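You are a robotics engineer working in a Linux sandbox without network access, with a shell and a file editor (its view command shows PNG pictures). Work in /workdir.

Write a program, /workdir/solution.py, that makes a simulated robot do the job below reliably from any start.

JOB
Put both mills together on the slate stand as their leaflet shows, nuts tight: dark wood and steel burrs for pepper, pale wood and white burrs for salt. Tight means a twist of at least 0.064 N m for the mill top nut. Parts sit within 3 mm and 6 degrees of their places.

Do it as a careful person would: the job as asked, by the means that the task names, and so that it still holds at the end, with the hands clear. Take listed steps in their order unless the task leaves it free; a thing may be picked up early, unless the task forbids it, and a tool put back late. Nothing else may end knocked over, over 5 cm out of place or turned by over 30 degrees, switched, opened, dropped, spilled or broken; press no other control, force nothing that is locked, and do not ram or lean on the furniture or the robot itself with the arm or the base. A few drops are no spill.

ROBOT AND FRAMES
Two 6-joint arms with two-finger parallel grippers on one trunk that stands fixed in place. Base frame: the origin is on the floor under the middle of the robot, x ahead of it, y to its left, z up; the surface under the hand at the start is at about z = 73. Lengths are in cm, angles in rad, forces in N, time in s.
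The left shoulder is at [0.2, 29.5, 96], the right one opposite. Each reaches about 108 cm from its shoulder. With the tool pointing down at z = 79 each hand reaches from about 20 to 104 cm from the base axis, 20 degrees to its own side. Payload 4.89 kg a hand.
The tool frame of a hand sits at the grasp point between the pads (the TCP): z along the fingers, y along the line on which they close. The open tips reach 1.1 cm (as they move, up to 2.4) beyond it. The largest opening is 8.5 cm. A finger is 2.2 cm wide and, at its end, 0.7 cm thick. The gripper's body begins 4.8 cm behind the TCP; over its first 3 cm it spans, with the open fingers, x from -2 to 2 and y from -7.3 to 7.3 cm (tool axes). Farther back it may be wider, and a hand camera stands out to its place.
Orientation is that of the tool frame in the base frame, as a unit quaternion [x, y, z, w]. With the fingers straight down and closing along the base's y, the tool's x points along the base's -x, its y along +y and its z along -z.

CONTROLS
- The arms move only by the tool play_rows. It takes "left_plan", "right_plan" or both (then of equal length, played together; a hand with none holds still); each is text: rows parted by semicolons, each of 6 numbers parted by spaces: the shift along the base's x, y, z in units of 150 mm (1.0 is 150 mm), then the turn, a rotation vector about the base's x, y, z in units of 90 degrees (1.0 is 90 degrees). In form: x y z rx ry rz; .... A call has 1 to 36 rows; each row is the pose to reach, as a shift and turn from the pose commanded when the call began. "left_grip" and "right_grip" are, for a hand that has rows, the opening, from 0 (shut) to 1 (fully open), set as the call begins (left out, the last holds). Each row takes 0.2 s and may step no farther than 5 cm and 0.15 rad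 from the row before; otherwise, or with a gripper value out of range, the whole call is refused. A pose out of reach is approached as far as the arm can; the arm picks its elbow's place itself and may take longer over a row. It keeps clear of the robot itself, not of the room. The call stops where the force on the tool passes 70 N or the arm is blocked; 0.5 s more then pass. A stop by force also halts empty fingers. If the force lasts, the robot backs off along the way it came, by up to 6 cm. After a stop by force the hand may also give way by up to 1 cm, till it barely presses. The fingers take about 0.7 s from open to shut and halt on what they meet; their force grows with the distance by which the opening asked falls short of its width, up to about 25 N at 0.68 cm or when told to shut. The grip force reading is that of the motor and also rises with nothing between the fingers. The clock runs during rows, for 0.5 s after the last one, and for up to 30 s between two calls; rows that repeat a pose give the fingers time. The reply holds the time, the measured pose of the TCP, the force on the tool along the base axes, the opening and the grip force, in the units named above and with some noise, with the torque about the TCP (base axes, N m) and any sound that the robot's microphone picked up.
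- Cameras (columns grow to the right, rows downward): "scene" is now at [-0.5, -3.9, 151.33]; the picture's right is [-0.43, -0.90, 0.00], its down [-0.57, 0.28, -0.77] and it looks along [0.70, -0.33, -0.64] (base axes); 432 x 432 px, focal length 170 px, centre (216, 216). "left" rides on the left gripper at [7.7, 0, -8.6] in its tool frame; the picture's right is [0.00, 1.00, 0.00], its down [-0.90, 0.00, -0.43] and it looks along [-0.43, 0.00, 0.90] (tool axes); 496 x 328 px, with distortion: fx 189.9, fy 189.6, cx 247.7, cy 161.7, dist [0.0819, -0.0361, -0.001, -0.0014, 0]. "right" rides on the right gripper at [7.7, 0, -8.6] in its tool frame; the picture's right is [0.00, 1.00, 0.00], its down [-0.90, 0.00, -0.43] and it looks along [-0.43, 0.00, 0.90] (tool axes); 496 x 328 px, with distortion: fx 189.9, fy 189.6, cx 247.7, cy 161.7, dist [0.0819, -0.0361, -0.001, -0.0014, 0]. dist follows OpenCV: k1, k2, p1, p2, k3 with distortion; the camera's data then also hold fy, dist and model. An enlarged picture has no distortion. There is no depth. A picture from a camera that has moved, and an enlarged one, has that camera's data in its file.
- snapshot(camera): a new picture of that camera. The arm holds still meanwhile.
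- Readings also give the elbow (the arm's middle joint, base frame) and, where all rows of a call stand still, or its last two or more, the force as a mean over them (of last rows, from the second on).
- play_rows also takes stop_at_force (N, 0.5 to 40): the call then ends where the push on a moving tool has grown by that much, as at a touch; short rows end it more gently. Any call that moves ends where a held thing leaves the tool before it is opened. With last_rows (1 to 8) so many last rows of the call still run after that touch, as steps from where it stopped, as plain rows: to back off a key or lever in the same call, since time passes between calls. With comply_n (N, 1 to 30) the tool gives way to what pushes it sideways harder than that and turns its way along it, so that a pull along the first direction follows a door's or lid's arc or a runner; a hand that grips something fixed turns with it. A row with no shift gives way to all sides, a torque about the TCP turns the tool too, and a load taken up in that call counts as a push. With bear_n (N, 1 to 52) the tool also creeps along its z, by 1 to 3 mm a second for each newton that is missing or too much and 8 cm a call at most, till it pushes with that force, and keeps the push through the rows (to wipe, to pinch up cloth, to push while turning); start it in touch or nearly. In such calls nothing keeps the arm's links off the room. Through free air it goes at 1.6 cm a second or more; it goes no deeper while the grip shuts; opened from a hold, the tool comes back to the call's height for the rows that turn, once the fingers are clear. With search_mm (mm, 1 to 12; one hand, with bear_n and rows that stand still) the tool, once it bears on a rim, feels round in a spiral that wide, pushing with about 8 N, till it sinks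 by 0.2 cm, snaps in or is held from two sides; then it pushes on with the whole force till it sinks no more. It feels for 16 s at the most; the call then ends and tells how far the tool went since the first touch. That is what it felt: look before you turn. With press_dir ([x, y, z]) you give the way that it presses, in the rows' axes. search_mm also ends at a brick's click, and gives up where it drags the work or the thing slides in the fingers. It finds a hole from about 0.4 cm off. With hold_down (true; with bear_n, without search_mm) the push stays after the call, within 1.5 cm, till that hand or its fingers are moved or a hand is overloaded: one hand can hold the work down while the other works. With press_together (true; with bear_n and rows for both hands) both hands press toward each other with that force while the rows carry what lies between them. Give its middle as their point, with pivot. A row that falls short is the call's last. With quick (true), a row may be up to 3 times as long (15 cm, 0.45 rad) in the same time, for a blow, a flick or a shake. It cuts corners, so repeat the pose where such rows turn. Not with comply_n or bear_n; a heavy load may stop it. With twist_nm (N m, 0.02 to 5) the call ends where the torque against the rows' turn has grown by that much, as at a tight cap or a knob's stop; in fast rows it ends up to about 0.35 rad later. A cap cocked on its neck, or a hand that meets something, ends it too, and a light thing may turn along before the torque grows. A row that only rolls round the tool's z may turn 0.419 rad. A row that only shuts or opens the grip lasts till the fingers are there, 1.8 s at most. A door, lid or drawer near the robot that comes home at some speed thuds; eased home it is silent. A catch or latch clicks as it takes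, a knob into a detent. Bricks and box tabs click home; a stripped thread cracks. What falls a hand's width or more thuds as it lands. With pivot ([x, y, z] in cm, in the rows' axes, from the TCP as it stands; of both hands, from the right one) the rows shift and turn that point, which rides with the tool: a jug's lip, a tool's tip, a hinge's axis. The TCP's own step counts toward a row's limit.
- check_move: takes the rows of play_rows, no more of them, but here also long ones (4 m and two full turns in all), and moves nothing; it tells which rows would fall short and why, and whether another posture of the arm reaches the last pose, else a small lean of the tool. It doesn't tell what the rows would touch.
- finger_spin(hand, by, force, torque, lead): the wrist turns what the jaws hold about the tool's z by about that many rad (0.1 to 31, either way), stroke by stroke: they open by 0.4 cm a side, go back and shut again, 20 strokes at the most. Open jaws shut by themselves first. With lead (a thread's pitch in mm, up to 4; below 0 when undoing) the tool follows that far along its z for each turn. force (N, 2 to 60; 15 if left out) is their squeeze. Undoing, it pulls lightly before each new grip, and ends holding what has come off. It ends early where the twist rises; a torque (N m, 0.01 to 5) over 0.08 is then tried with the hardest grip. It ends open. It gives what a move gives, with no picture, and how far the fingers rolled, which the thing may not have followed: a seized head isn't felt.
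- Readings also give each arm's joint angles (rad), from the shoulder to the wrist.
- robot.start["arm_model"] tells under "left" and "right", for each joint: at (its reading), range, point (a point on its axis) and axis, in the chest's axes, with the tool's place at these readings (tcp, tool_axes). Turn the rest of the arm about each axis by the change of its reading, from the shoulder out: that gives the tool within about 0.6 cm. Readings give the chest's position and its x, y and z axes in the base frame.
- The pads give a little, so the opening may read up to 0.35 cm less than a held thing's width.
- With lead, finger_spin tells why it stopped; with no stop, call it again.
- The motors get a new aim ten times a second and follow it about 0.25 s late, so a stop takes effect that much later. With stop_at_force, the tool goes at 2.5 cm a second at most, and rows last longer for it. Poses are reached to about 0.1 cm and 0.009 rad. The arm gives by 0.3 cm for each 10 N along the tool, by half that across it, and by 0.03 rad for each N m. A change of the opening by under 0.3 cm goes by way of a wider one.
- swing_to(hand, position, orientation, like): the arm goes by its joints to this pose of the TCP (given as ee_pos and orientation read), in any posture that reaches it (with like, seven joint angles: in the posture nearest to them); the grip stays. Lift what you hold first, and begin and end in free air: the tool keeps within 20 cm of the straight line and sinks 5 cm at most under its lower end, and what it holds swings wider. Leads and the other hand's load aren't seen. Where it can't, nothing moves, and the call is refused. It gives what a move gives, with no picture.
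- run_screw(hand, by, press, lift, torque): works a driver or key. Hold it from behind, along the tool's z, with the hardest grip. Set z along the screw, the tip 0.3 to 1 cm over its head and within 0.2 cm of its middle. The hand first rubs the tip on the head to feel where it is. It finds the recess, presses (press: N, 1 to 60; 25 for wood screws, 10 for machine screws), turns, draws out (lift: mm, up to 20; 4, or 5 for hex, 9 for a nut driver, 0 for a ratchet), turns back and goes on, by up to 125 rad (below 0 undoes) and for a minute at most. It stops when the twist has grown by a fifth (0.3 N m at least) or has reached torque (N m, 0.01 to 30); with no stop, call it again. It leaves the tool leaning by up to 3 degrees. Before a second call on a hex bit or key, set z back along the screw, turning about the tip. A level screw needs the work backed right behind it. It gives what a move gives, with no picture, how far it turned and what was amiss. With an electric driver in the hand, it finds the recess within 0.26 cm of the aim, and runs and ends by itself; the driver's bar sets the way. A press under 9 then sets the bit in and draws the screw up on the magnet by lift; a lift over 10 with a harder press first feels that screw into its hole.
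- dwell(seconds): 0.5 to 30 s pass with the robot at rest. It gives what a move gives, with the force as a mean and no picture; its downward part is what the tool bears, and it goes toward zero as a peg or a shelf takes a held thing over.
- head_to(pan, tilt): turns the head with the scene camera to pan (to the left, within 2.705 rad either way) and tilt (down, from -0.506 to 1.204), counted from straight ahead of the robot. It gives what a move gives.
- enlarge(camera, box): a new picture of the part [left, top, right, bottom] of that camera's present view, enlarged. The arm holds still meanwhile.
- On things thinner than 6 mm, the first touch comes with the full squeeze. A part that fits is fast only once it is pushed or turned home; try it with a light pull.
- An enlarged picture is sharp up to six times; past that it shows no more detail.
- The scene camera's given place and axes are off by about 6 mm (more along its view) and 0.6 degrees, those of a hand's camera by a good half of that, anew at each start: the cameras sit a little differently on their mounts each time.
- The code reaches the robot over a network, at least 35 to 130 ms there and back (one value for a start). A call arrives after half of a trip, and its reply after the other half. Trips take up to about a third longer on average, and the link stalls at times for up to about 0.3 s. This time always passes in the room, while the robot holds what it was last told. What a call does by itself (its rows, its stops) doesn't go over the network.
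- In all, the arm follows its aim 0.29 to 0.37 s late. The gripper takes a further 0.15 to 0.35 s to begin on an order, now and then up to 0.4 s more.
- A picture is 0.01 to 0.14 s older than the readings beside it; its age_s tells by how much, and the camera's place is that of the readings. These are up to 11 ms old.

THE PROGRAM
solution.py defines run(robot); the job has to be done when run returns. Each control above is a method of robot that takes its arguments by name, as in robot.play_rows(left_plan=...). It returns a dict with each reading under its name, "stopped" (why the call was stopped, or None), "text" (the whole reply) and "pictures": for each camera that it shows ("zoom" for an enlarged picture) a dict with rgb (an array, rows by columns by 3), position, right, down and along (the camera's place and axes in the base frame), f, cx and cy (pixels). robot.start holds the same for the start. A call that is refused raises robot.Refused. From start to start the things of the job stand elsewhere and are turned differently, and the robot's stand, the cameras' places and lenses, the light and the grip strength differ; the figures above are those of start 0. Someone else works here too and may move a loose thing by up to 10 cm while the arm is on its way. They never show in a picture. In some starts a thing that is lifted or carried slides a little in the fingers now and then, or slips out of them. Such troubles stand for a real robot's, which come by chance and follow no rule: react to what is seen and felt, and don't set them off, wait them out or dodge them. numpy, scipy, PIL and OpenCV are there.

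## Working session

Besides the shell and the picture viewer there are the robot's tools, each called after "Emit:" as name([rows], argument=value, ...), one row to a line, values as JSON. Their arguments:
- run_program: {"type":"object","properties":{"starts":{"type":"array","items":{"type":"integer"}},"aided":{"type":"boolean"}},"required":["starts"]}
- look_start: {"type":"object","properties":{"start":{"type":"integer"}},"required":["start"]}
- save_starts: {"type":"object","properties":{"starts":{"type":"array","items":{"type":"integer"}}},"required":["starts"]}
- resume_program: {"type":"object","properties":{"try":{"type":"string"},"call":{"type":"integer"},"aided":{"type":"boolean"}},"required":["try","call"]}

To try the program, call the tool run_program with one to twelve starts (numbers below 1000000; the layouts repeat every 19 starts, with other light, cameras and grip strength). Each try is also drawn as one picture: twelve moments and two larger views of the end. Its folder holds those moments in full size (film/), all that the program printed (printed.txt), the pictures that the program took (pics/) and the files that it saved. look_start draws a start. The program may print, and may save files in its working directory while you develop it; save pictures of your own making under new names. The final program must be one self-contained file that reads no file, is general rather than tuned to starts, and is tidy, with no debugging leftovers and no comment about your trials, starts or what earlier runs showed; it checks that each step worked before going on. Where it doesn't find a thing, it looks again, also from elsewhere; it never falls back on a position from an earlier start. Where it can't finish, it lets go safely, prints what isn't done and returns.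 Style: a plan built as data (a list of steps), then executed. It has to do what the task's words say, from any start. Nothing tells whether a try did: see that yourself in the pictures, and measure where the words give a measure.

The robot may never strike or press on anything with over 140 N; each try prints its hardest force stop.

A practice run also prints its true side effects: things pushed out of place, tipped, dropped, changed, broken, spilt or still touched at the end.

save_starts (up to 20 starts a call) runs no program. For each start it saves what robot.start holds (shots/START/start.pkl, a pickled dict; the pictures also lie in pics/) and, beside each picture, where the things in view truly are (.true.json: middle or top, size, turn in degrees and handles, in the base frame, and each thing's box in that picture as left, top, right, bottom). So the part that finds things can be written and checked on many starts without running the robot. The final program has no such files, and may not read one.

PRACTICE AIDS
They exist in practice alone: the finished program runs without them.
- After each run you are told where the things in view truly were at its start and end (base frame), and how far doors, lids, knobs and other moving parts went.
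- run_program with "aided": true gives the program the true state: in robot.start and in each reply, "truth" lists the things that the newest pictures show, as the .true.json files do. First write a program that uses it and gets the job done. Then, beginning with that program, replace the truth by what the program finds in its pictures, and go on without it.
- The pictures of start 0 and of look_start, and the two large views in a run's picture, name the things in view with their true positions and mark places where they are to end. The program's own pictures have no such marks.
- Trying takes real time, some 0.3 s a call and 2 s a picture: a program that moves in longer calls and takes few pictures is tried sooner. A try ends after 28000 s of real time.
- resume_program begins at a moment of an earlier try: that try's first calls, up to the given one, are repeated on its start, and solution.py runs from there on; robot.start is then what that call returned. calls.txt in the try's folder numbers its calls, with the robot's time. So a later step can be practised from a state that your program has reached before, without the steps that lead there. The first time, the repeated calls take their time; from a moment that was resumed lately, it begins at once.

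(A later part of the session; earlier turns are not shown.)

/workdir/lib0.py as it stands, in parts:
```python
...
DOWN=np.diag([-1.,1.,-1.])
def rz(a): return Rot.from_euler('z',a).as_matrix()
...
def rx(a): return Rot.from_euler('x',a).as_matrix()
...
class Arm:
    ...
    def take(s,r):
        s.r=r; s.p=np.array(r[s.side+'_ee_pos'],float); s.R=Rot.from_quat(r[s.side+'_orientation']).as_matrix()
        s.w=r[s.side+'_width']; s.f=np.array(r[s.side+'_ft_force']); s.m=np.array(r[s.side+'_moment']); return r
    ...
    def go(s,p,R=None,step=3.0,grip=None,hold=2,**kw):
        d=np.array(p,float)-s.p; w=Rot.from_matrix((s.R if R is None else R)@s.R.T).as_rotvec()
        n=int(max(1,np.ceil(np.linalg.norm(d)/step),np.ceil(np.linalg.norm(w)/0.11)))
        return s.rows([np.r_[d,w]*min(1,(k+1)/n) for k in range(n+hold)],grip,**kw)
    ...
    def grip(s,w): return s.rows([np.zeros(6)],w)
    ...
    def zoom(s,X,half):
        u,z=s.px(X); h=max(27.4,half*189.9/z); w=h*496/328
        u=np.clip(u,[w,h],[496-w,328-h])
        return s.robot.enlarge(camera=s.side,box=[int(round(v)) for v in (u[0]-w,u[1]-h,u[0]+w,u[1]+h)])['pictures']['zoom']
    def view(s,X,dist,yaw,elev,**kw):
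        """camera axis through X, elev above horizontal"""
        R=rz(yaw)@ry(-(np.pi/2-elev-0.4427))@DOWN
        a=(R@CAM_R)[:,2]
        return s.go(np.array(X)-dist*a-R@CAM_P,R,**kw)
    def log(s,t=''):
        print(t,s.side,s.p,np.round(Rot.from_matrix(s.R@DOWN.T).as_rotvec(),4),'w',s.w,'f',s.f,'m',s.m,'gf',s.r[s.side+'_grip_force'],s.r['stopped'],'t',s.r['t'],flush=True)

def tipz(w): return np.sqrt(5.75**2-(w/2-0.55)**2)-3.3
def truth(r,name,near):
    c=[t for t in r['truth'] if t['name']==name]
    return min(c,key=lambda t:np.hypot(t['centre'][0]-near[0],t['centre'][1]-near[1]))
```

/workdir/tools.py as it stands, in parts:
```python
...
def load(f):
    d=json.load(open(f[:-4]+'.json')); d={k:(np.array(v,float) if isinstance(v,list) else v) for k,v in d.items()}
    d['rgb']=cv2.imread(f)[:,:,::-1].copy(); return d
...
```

```bash
cd /workdir && ls && cat lib0.py && cat e7.py && cat tools.py mont.py layouts.py
```

```text
e1.py
e2.py
e3.py
e4.py
e5.py
e6.py
e7.py
layouts.py
lib0.py
mont.py
pics
runs
shots
solution.py
start0
tools.py
import numpy as np, cv2, pickle
from scipy.spatial.transform import Rotation as Rot
DOWN=np.diag([-1.,1.,-1.])
def rz(a): return Rot.from_euler('z',a).as_matrix()
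def ry(a): return Rot.from_euler('y',a).as_matrix()
def rx(a): return Rot.from_euler('x',a).as_matrix()
CAM_P=np.array([7.7,0,-8.6])
CAM_R=np.array([[0,1,0],[-0.9036,0,-0.4284],[-0.4284,0,0.9036]]).T
class Arm:
    def __init__(s,robot,side):
        s.robot=robot; s.side=side; s.take(robot.start)
    def take(s,r):
        s.r=r; s.p=np.array(r[s.side+'_ee_pos'],float); s.R=Rot.from_quat(r[s.side+'_orientation']).as_matrix()
        s.w=r[s.side+'_width']; s.f=np.array(r[s.side+'_ft_force']); s.m=np.array(r[s.side+'_moment']); return r
    def rows(s,rows,grip=None,**kw):
        a={s.side+'_plan':'; '.join(' '.join(f'{v:.5f}' for v in np.r_[np.array(r[:3])/15,np.array(r[3:])/(np.pi/2)]) for r in rows)}
        if grip is not None: a[s.side+'_grip']=float(np.clip(grip/8.5,0,1))
        return s.take(s.robot.play_rows(**a,**kw))
    def go(s,p,R=None,step=3.0,grip=None,hold=2,**kw):
        d=np.array(p,float)-s.p; w=Rot.from_matrix((s.R if R is None else R)@s.R.T).as_rotvec()
        n=int(max(1,np.ceil(np.linalg.norm(d)/step),np.ceil(np.linalg.norm(w)/0.11)))
        return s.rows([np.r_[d,w]*min(1,(k+1)/n) for k in range(n+hold)],grip,**kw)
    def exact(s,p,R,n=5,tol=0.05):
        for k in range(n):
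            s.go(p,R)
            if np.linalg.norm((s.p-p)[:2])<tol: break
    def grip(s,w): return s.rows([np.zeros(6)],w)
    def px(s,X):
        c=(s.R@CAM_R).T@(np.array(X)-s.p-s.R@CAM_P); return np.array([247.7+189.9*c[0]/c[2],161.7+189.6*c[1]/c[2]]),c[2]
    def zoom(s,X,half):
        u,z=s.px(X); h=max(27.4,half*189.9/z); w=h*496/328
        u=np.clip(u,[w,h],[496-w,328-h])
        return s.robot.enlarge(camera=s.side,box=[int(round(v)) for v in (u[0]-w,u[1]-h,u[0]+w,u[1]+h)])['pictures']['zoom']
    def view(s,X,dist,yaw,elev,**kw):
        """camera axis through X, elev above horizontal"""
        R=rz(yaw)@ry(-(np.pi/2-elev-0.4427))@DOWN
        a=(R@CAM_R)[:,2]
        return s.go(np.array(X)-dist*a-R@CAM_P,R,**kw)
    def log(s,t=''):
        print(t,s.side,s.p,np.round(Rot.from_matrix(s.R@DOWN.T).as_rotvec(),4),'w',s.w,'f',s.f,'m',s.m,'gf',s.r[s.side+'_grip_force'],s.r['stopped'],'t',s.r['t'],flush=True)

def tipz(w): return np.sqrt(5.75**2-(w/2-0.55)**2)-3.3
def truth(r,name,near):
    c=[t for t in r['truth'] if t['name']==name]
    return min(c,key=lambda t:np.hypot(t['centre'][0]-near[0],t['centre'][1]-near[1]))
def run(robot):
    L=Arm(robot,'left'); A=Arm(robot,'right')
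    d=np.radians
    L.go([40,52,108],step=4.5); A.take(L.r)
    T={}
    for p in ([50,-30],[74,-30],[74,-4],[50,-4]):
        A.go([p[0],p[1],109.4],DOWN,hold=3)
        for v in (0,98):
            for u in (22,170,318):
                r=robot.enlarge(camera='right',box=[u,v,u+156,v+103])
                for t in r.get('truth',[]): T[t['name'],tuple(t['centre'])]=t
        r=robot.snapshot(camera='right')
        for t in r.get('truth',[]): T[t['name'],tuple(t['centre'])]=t
    pickle.dump(list(T.values()),open('truth.pkl','wb'))
    st=[t for t in T.values() if 'stand' in t['name']][0]
    c=np.array(st['centre'][:2]+[76.2]); a=d(st['yaw']); e=np.array([np.cos(a),np.sin(a),0])
    for yaw,elev,dist in ((0,65,30),(-70,60,28),(-35,40,36),(0,88,27),(70,60,28),(25,42,36)):
        A.view(c,dist,d(yaw),d(elev),hold=3); A.log()
        for k in (-1,1): A.zoom(c+4.6*k*e,3)
import json,cv2,numpy as np,glob
def load(f):
    d=json.load(open(f[:-4]+'.json')); d={k:(np.array(v,float) if isinstance(v,list) else v) for k,v in d.items()}
    d['rgb']=cv2.imread(f)[:,:,::-1].copy(); return d
def ray(p,u,v):
    x,y=(u-p['cx'])/p['f'],(v-p['cy'])/p.get('fy',p['f'])
    if 'dist' in p: x,y=cv2.undistortPoints(np.array([[[x,y]]],float),np.eye(3),p['dist']).ravel()
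    return p['along']+x*p['right']+y*p['down']
def at(p,u,v,z,ax=2):
    r=ray(p,u,v); return p['position']+r*(z-p['position'][ax])/r[ax]
def tri(obs):
    A=np.zeros((3,3));b=np.zeros(3)
    for p,u,v in obs:
        r=ray(p,u,v); r/=np.linalg.norm(r); M=np.eye(3)-np.outer(r,r); A+=M; b+=M@p['position']
    return np.linalg.solve(A,b)
np.set_printoptions(precision=3,suppress=True,linewidth=160)
import sys,cv2,numpy as np,glob
def mont(files,out,cols=3,scale=1.0,label=True):
    ims=[]
    for f in files:
        im=cv2.imread(f) if isinstance(f,str) else f.copy()
        if scale!=1: im=cv2.resize(im,None,fx=scale,fy=scale,interpolation=cv2.INTER_CUBIC if scale>1 else cv2.INTER_AREA)
        if label and isinstance(f,str): cv2.putText(im,f.split('/')[-1][:-4],(3,13),0,0.45,(0,255,255),1)
        ims.append(im)
    h=max(i.shape[0] for i in ims); w=max(i.shape[1] for i in ims)
    rows=(len(ims)+cols-1)//cols
    o=np.zeros((rows*h,cols*w,3),np.uint8)
    for k,i in enumerate(ims): o[k//cols*h:k//cols*h+i.shape[0],k%cols*w:k%cols*w+i.shape[1]]=i
    cv2.imwrite(out,o)
if __name__=='__main__':
    mont(sys.argv[4:],sys.argv[1],int(sys.argv[2]),float(sys.argv[3]))
import json,pickle,sys
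def things(s):
    out=[]
    for c in ['scene','left','right']:
        for t in json.load(open(f'shots/{s}/pics/000_{c}.true.json'))['things']:
            if not any(t['name']==o['name'] and t['centre']==o['centre'] for o in out): out.append(t)
    return out
if __name__=='__main__':
    import numpy as np, cv2
    im=np.full((5*400,4*480,3),255,np.uint8)
    for s in range(19):
        T=things(s); st=pickle.load(open(f'shots/{s}/start.pkl','rb'))
        print(s,len(T),st['left_ee_pos'],st['right_ee_pos'],st['head pan, tilt'])
        print('   ','; '.join(f"{t['name']} {t['centre'][0]:.0f},{t['centre'][1]:.0f}"+(f" T{t['tilt']}" if t['tilt'] else '')+(f" y{t['yaw']:.0f}" if 'stand' in t['name'] or 'shaft' in t['name'] else '') for t in sorted(T,key=lambda t:t['name'])))
```

```bash
cd /workdir && cat e5.py && ls runs runs/010_start0 runs/010_start0/pics | head -150
```

```text
def run(robot):
    L=Arm(robot,'left'); A=Arm(robot,'right')
    d=np.radians
    PARK=[50,30,102]
    L.go(PARK); A.take(L.r)
    B=np.array([70.8,-25.5])-4.6*np.array([np.cos(d(-96)),np.sin(d(-96))])
    def watch(z,half=4):
        L.zoom([B[0],B[1],z],half)
    def come():
        L.view([B[0],B[1],82],42,d(-80),d(14))
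    def leave(): L.go(PARK,L.R)
    def pick(xy,ztip,w,yaw=0,sq=0.7):
        leave()
        R=rz(yaw)@DOWN
        A.go([A.p[0],A.p[1],102]); A.go([xy[0],xy[1],102],R,grip=min(8.5,w+1.6))
        z=ztip+tipz(w)
        A.go([xy[0],xy[1],z+4],R); A.exact([xy[0],xy[1],z+1],R); A.go([xy[0],xy[1],z],R,step=0.4)
        A.log('at'); A.grip(max(0,w-sq)); A.log('gripped')
        off=np.array([A.p[0]-xy[0],0,0])
        A.go(A.p+[0,0,3],step=1); A.go([A.p[0],A.p[1],102]); A.log('lifted')
        A.zoom(A.p+[0,0,-1.5],2.5)
    def lower(z,R,step=0.15,f=5):
        while A.p[2]>z+0.1:
            A.go([A.p[0],A.p[1],max(z,A.p[2]-35*step)],step=step,hold=1,stop_at_force=f); A.log(' low')
            if A.r['stopped']: print(A.r['text'][:200]); break
    def over(z,yaw=d(-6)):
        R=rz(yaw)@DOWN
        A.go([B[0],B[1],102],R); come(); A.go([B[0],B[1],z+1],R); A.exact([B[0],B[1],z],R); A.log('over'); return R
    def release(w):
        A.grip(w+1.2); A.log('released')
        A.go(A.p+[0,0,3],step=1); A.go([A.p[0],A.p[1],102])
        A.zoom([B[0],B[1],80],5)
        r=robot.snapshot(camera='right')
        print([ (t['name'],t['centre'],t['tilt'],t['yaw']) for t in r['truth'] if np.hypot(*(np.array(t['centre'][:2])-B))<3])
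    print('FOOT')
    pick((59.9,-21.9),73.4,5.0)
    R=over(76.2+0.4+0.4+tipz(5)); watch(77); lower(75.4+0.4+tipz(5)-0.3,R); watch(77); release(5); watch(77)
    print('SHAFT')
    pick((81.7,-22.3),83.6,0.6)
    A.go([A.p[0]-12,A.p[1],102]); come(); L.zoom(A.p+[0,0,-11.5],1)
    R=over(77.4+10+tipz(.6)); watch(78); lower(75+10+tipz(.6),R); watch(78); release(0.6); watch(82,7)
    print('RING')
    pick((66.7,-5.9),73.2,3.6)
    R=over(89.6+tipz(3.6)); watch(89); lower(82.6+tipz(3.6),R,step=0.4); watch(83,7); release(3.6); watch(78)
    print('SPRING')
    pick((77.5,4.4),73.8,1.15,sq=0.4)
    R=over(89.3+0.8+tipz(1.1)); watch(89); lower(83+tipz(1.1),R,step=0.2); watch(83,7); release(1.15); watch(79)
    print('BODY')
    pick((50.7,0.6),78.6,4.8)
    R=over(89.4+5.6+tipz(4.8)); watch(89); lower(80+5.6+tipz(4.8),R,step=0.4); lower(76+5.6+tipz(4.8),R);watch(83,7); release(4.8); watch(82,7)
    print('BEARING')
    pick((78.7,-5.3),73.6,3.2)
    R=over(89.3+0.6+tipz(3.2)); watch(89); lower(83+0.6+tipz(3.2),R);watch(86); release(3.2); watch(86)
    print('HEAD')
    pick((46.4,-9.7),73.9,4.9)
    R=over(89.3+0.9+tipz(4.9)); watch(89); lower(84+0.9+tipz(4.9),R);watch(86); release(4.9); watch(86)
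    print('NUT')
    pick((48.9,-15.9),73.35,2.0)
    R=over(89.3+0.35+tipz(2)); watch(89); lower(87+0.35+tipz(2),R,step=0.08,f=3);watch(88)
    for k in range(4):
        r=A.take(robot.finger_spin(hand='right',by=25,force=25,torque=0.1,lead=1.0)); print(r['text']); watch(88)
        if r['stopped']: break
    release(2); watch(83,7)
runs:
002_start1
003_start0
004_start0
005_start0
006_start1
006_start2
006_start3
006_start4
007_start2
008_start2
009_start2
010_start0
010_start1
010_start10
010_start11
010_start2
010_start3
010_start4
010_start5
010_start6
010_start7
010_start8
010_start9

runs/010_start0:
calls.txt
film
film.png
pics
printed.txt
solution.py
truth.pkl

runs/010_start0/pics:
000_left.json
000_left.png
000_right.json
000_right.png
000_scene.json
000_scene.png
004_zoom.json
004_zoom.png
005_zoom.json
005_zoom.png
006_zoom.json
006_zoom.png
007_zoom.json
007_zoom.png
008_zoom.json
008_zoom.png
009_zoom.json
009_zoom.png
010_right.json
010_right.png
012_zoom.json
012_zoom.png
013_zoom.json
013_zoom.png
014_zoom.json
014_zoom.png
015_zoom.json
015_zoom.png
016_zoom.json
016_zoom.png
017_zoom.json
017_zoom.png
018_right.json
018_right.png
021_zoom.json
021_zoom.png
022_zoom.json
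022_zoom.png
023_zoom.json
023_zoom.png
024_zoom.json
024_zoom.png
025_zoom.json
025_zoom.png
026_zoom.json
026_zoom.png
027_right.json
027_right.png
029_zoom.json
029_zoom.png
030_zoom.json
030_zoom.png
031_zoom.json
031_zoom.png
032_zoom.json
032_zoom.png
033_zoom.json
033_zoom.png
034_zoom.json
034_zoom.png
035_right.json
035_right.png
038_zoom.json
038_zoom.png
039_zoom.json
039_zoom.png
041_zoom.json
041_zoom.png
042_zoom.json
042_zoom.png
045_zoom.json
045_zoom.png
046_zoom.json
046_zoom.png
048_zoom.json
048_zoom.png
049_zoom.json
049_zoom.png
052_zoom.json
052_zoom.png
053_zoom.json
053_zoom.png
055_zoom.json
055_zoom.png
056_zoom.json
056_zoom.png
```

```bash
cd /workdir && python mont.py /tmp/m.png 3 1 runs/010_start0/pics/00[4-9]_zoom.png runs/010_start0/pics/01[2-7]_zoom.png && python mont.py /tmp/m2.png 3 1 runs/010_start{0,1,2,3,4,5,6,7,8,9,10,11}/pics/018_right.png && cat runs/010_start0/pics/004_zoom.json
```

```text
{"position": [42.35, -30.09, 117.96], "right": [-0.0009, 1.0, 0.0006], "down": [0.9036, 0.0006, 0.4284], "along": [0.4284, 0.001, -0.9036], "f": 602.2, "cx": 702.8, "cy": 501.4, "age_s": 0.051}
```

View /tmp/m.png

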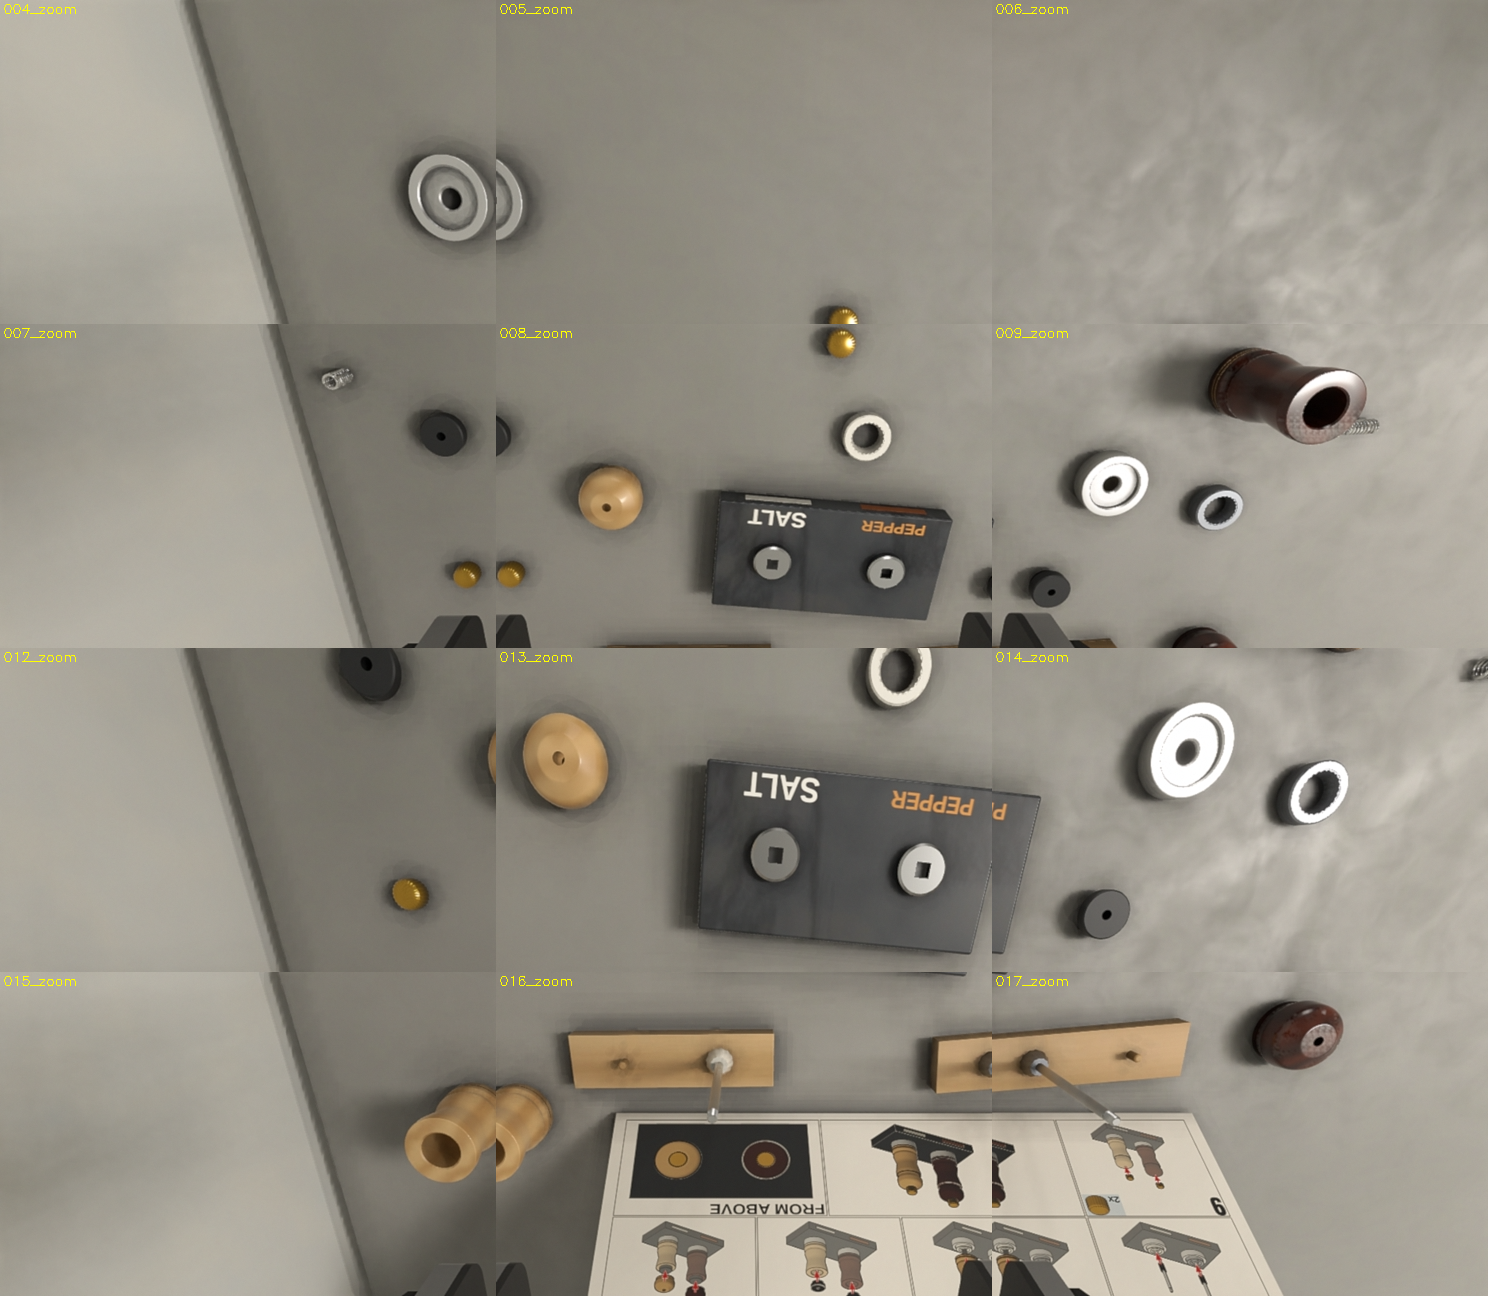

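View /tmp/m2.png

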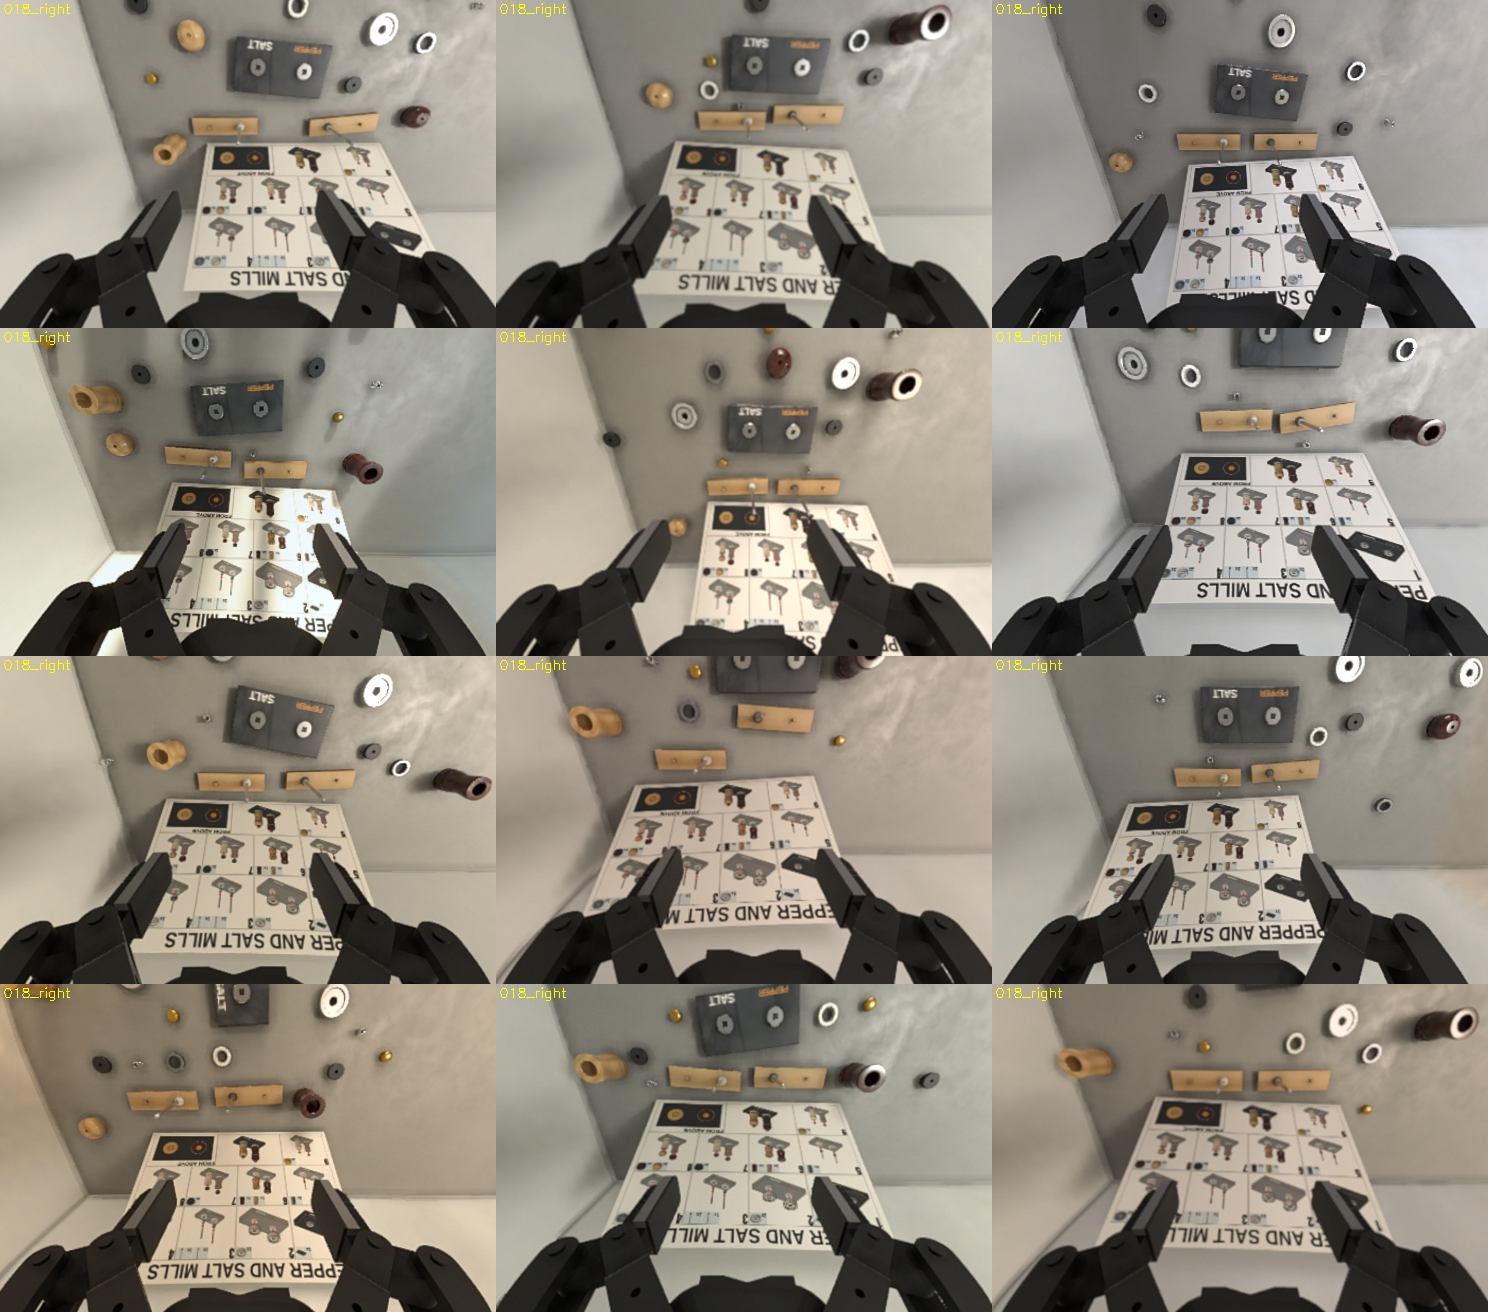

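```bash
cd /workdir && python -c "
import pickle
s=pickle.load(open('shots/0/start.pkl','rb'))
print([k for k in s])
import pprint
for j in s['arm_model']['right'].items() if isinstance(s['arm_model']['right'],dict) else s['arm_model']['right']: print(j)
print(s['right_joint angles'],s['right_elbow'])
"; grep -n -A6 BEARING runs/008_start2/printed.txt | cut -c1-260; cat runs/010_start0/printed.txt | cut -c1-200; python -c "
import pickle
for t in pickle.load(open('runs/010_start0/truth.pkl','rb')): print(t)
" | cut -c1-220
```

```text
['stopped', 'text', 't', 'left_ee_pos', 'left_orientation', 'left_ft_force', 'left_moment', 'left_width', 'left_grip_force', 'left_joint angles', 'left_elbow', 'right_ee_pos', 'right_orientation', 'right_ft_force', 'right_moment', 'right_width', 'right_grip_force', 'right_joint angles', 'right_elbow', 'chest position', 'chest axes', 'head pan, tilt', 'pictures', 'arm_model']
('at', [-0.34174, -0.43022, 0.0, 2.17887, 1.74865, 1.5708, -0.34208])
('range', [[-2.96706, 2.96706], [-1.65806, 1.95477], [0.0, 0.0], [0.03491, 2.86234], [-1.15192, 4.76475], [-2.96706, 2.96706], [-3.05433, 3.05433]])
('point', [[6.0, -42.0, 0.0], [10.62, -29.0, 0.0], [10.62, -29.0, 0.0], [-10.47, -35.4, 38.63], [25.88, -48.33, 31.69], [30.14, -36.36, 31.69], [39.56, -39.71, 21.69]])
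('axis', [[0.0, 0.0, 1.0], [0.3351, 0.9422, 0.0], [0.0, 0.0, 0.0], [0.3351, 0.9422, 0.0], [-0.3351, -0.9422, 0.0], [-0.9422, 0.3351, -0.0001], [0.0001, 0.0, -1.0]])
('slides', [False, False, False, False, False, False, False])
('tcp', [39.56, -39.71, 7.49])
('tool_axes', [[-1.0, -0.0004, -0.0001], [-0.0004, 1.0, 0.0], [0.0001, 0.0, -1.0]])
[-0.342, -0.431, 0.0, 2.178, 1.749, 1.571, -0.342] [-10.28, -35.13, 134.52]
67:BEARING
68-at right [78.71 -5.36 75.95] [-0.002  0.006  0.004] w 4.85 f [-0.3  0.1  0.2] m [-0.01 -0.01 -0.01] gf 0.1 None t 247.1
69-gripped right [78.72 -5.36 75.96] [-0.002  0.006  0.004] w 3.24 f [-0.3 -0.4  0. ] m [0.02 0.   0.  ] gf 29.0 None t 248.7
70-lifted right [78.78 -5.49 99.59] [0.    0.004 0.004] w 2.5 f [ 0.3 -0.7 -0.3] m [ 0.    0.02 -0.02] gf 0.1 stopped in row 9 (right hand): the held thing left the tool; the commanded pose is now the measured one t 252.9
71-over right [ 71.27 -20.9   92.18] [ 0.002 -0.002 -0.104] w 2.5 f [0.1 0.2 0. ] m [ 0.03 -0.04  0.  ] gf 0.1 None t 263.0
72- low right [ 71.19 -20.71  87.  ] [ 0.002 -0.002 -0.104] w 2.5 f [ 0.7 -0.3  1.5] m [-0.07 -0.02  0.01] gf 0.0 None t 271.1
73- low right [ 71.2  -20.71  87.  ] [ 0.002 -0.002 -0.104] w 2.51 f [0.6 1.  0.9] m [-0.04  0.01 -0.01] gf 0.1 stopped in row 4 (right hand): the force on the tool changed by as much as was asked; the commanded pose now lies on the row's line, as far along as
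 right [ 60.95 -23.21  94.81] [0.004 0.004 0.002] w 8.51 f [ 0.7 -0.1 -0.3] m [ 0.    0.01 -0.02] gf 0.1 None t 20.2
 right [ 64.65 -18.08  92.43] [-0.0554 -0.0639 -1.2214] w 8.51 f [0.3 0.1 0.2] m [-0.01  0.01  0.  ] gf 0.0 None t 24.0
 right [ 52.54 -13.52  94.64] [-0.1248 -0.4194 -0.6015] w 8.51 f [ 0.6  0.7 -0.2] m [-0.02  0.    0.03] gf 0.1 None t 26.8
 right [ 69.21 -23.15  92.25] [-0.002   0.4109 -0.004 ] w 8.51 f [-0.3  0.2 -0.1] m [-0.03 -0.02 -0.02] gf 0.0 None t 30.2
 right [ 64.64 -28.75  92.43] [ 0.0469 -0.0704  1.2259] w 8.51 f [0.4 0.3 0.2] m [0.01 0.01 0.02] gf 0.0 None t 34.0
 right [ 51.75 -30.16  95.28] [ 0.0852 -0.3915  0.4341] w 8.51 f [1.1 0.1 0.6] m [-0.02  0.02 -0.01] gf 0.0 None t 37.0
{'name': 'slate mill stand', 'centre': [66.5, -23.3, 74.6], 'size': [18.4, 9.6, 3.2], 'yaw': -96.0, 'tilt': 0, 'foot_top_z': [73.0, 76.2]}
{'name': 'foot ring', 'centre': [60.2, -4.5, 73.8], 'size': [5.0, 5.0, 1.6], 'yaw': -52.0, 'tilt': 0, 'foot_top_z': [73.0, 74.6]}
{'name': 'steel burr shaft', 'centre': [78.4, -11.5, 80.3], 'size': [2.0, 2.0, 13.3], 'yaw': -85.0, 'tilt': 0, 'foot_top_z': [73.6, 86.9]}
{'name': 'steel burr ring', 'centre': [62.4, 4.5, 73.6], 'size': [3.6, 3.6, 1.2], 'yaw': -76.0, 'tilt': 0, 'foot_top_z': [73.0, 74.2]}
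{'name': 'burr spring', 'centre': [55.8, 13.3, 73.6], 'size': [1.2, 1.1, 2.2], 'yaw': 3.0, 'tilt': 90, 'foot_top_z': [72.8, 74.3]}
{'name': 'pepper mill body', 'centre': [52.5, 3.9, 76.8], 'size': [5.0, 5.0, 7.6], 'yaw': 72.0, 'tilt': 0, 'foot_top_z': [73.0, 80.6]}
{'name': 'top bearing', 'centre': [69.6, -7.7, 73.8], 'size': [3.2, 3.2, 1.7], 'yaw': 70.0, 'tilt': 0, 'foot_top_z': [73.0, 74.7]}
{'name': 'pepper mill head', 'centre': [76.5, 7.4, 74.7], 'size': [4.9, 4.9, 3.4], 'yaw': -17.0, 'tilt': 0, 'foot_top_z': [73.0, 76.4]}
{'name': 'foot ring', 'centre': [41.5, -46.5, 73.8], 'size': [5.0, 5.0, 1.6], 'yaw': 132.0, 'tilt': 0, 'foot_top_z': [73.0, 74.6]}
{'name': 'ceramic burr shaft', 'centre': [78.1, -31.7, 80.3], 'size': [2.0, 2.0, 13.3], 'yaw': -90.0, 'tilt': 0, 'foot_top_z': [73.6, 86.9]}
{'name': 'ceramic burr ring', 'centre': [56.3, -20.7, 73.6], 'size': [3.6, 3.6, 1.2], 'yaw': -128.0, 'tilt': 0, 'foot_top_z': [73.0, 74.2]}
{'name': 'burr spring', 'centre': [51.7, -56.2, 74.1], 'size': [1.2, 1.1, 2.2], 'yaw': -77.0, 'tilt': 0, 'foot_top_z': [73.0, 75.2]}
{'name': 'salt mill body', 'centre': [82.7, -47.6, 76.8], 'size': [5.0, 5.0, 7.6], 'yaw': 177.0, 'tilt': 0, 'foot_top_z': [73.0, 80.6]}
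{'name': 'top bearing', 'centre': [55.9, -49.3, 73.8], 'size': [3.2, 3.2, 1.7], 'yaw': 117.0, 'tilt': 0, 'foot_top_z': [73.0, 74.7]}
{'name': 'salt mill head', 'centre': [60.9, -40.5, 74.7], 'size': [4.9, 4.9, 3.4], 'yaw': -41.0, 'tilt': 0, 'foot_top_z': [73.0, 76.4]}
{'name': 'mill top nut', 'centre': [49.4, -23.1, 73.8], 'size': [2.0, 1.9, 1.6], 'yaw': 92.0, 'tilt': 0, 'foot_top_z': [73.0, 74.6]}
```

```bash
cd /workdir && ls runs/007_start2/pics/*zoom.png | wc -l && python mont.py /tmp/m.png 5 0.6 $(ls runs/007_start2/pics/*zoom.png | head -35)
```

```text
14
```

View /tmp/m.png

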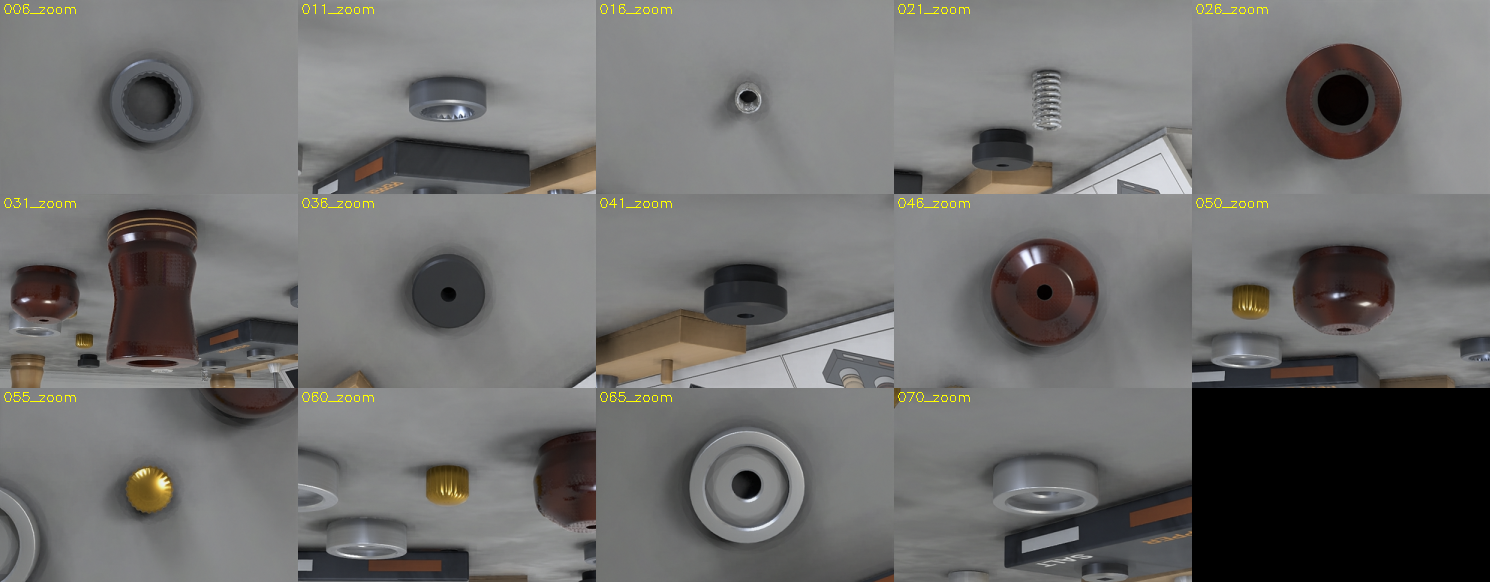

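```bash
cd /workdir && cat > e8.py <<'EOF'
def run(robot):
    L=Arm(robot,'left'); A=Arm(robot,'right')
    d=np.radians
    L.go([50,30,104],step=4.5); A.take(L.r)
    X=np.array([60,-12,101.])
    L.view(X,38,d(-90),d(12),hold=3); A.take(L.r)
    def pick(xy,ztip,w,sq=0.7):
        R=DOWN
        A.go([xy[0],xy[1],98],R,grip=min(8.5,w+1.6),step=4.5)
        z=ztip+tipz(w)
        A.go([xy[0],xy[1],z+1],R,hold=3); A.go([xy[0],xy[1],z],R,step=0.5)
        A.grip(max(0,w-sq))
        A.go([A.p[0],A.p[1],101]); A.go(X,rz(d(0))@DOWN,hold=3); A.log('side')
        L.take(A.r); L.zoom(A.p+[0,0,-2.5 if w>0.7 else -11.5],4.5 if w>4.7 and ztip>78 else 2.5)
        A.zoom(A.p+[0,0,-2.5 if w>0.7 else -11.5],3)
        A.go(X+[0,-3,0],rx(d(75))@DOWN,hold=3); A.log('under')
        L.take(A.r); L.zoom(A.p+A.R[:,2]*(2.5 if ztip<78 else 7 if w>1 else 11.5),3)
        A.go(X+[0,-3,0],rx(d(102))@DOWN,hold=3)
        L.take(A.r); L.zoom(A.p+A.R[:,2]*(2.5 if ztip<78 else 7 if w>1 else 11.5),3)
        A.go([xy[0],xy[1],101],R,hold=2)
        A.go([xy[0],xy[1],z+2],R,hold=3); A.go([xy[0],xy[1],z],R,step=0.3,stop_at_force=4); A.grip(w+1.6); A.go([xy[0],xy[1],98],R)
    pick((59.9,-21.9),73.4,5.0)
    pick((66.7,-5.9),73.2,3.6)
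    pick((50.7,0.6),78.6,4.8)
    pick((78.7,-5.3),73.6,3.2)
    pick((46.4,-9.7),73.9,4.9)
    pick((48.9,-15.9),73.35,2.0)
    pick((81.7,-22.3),83.6,0.6)
EOF
cat lib0.py e8.py > solution.py
```

```text
(no output)
```

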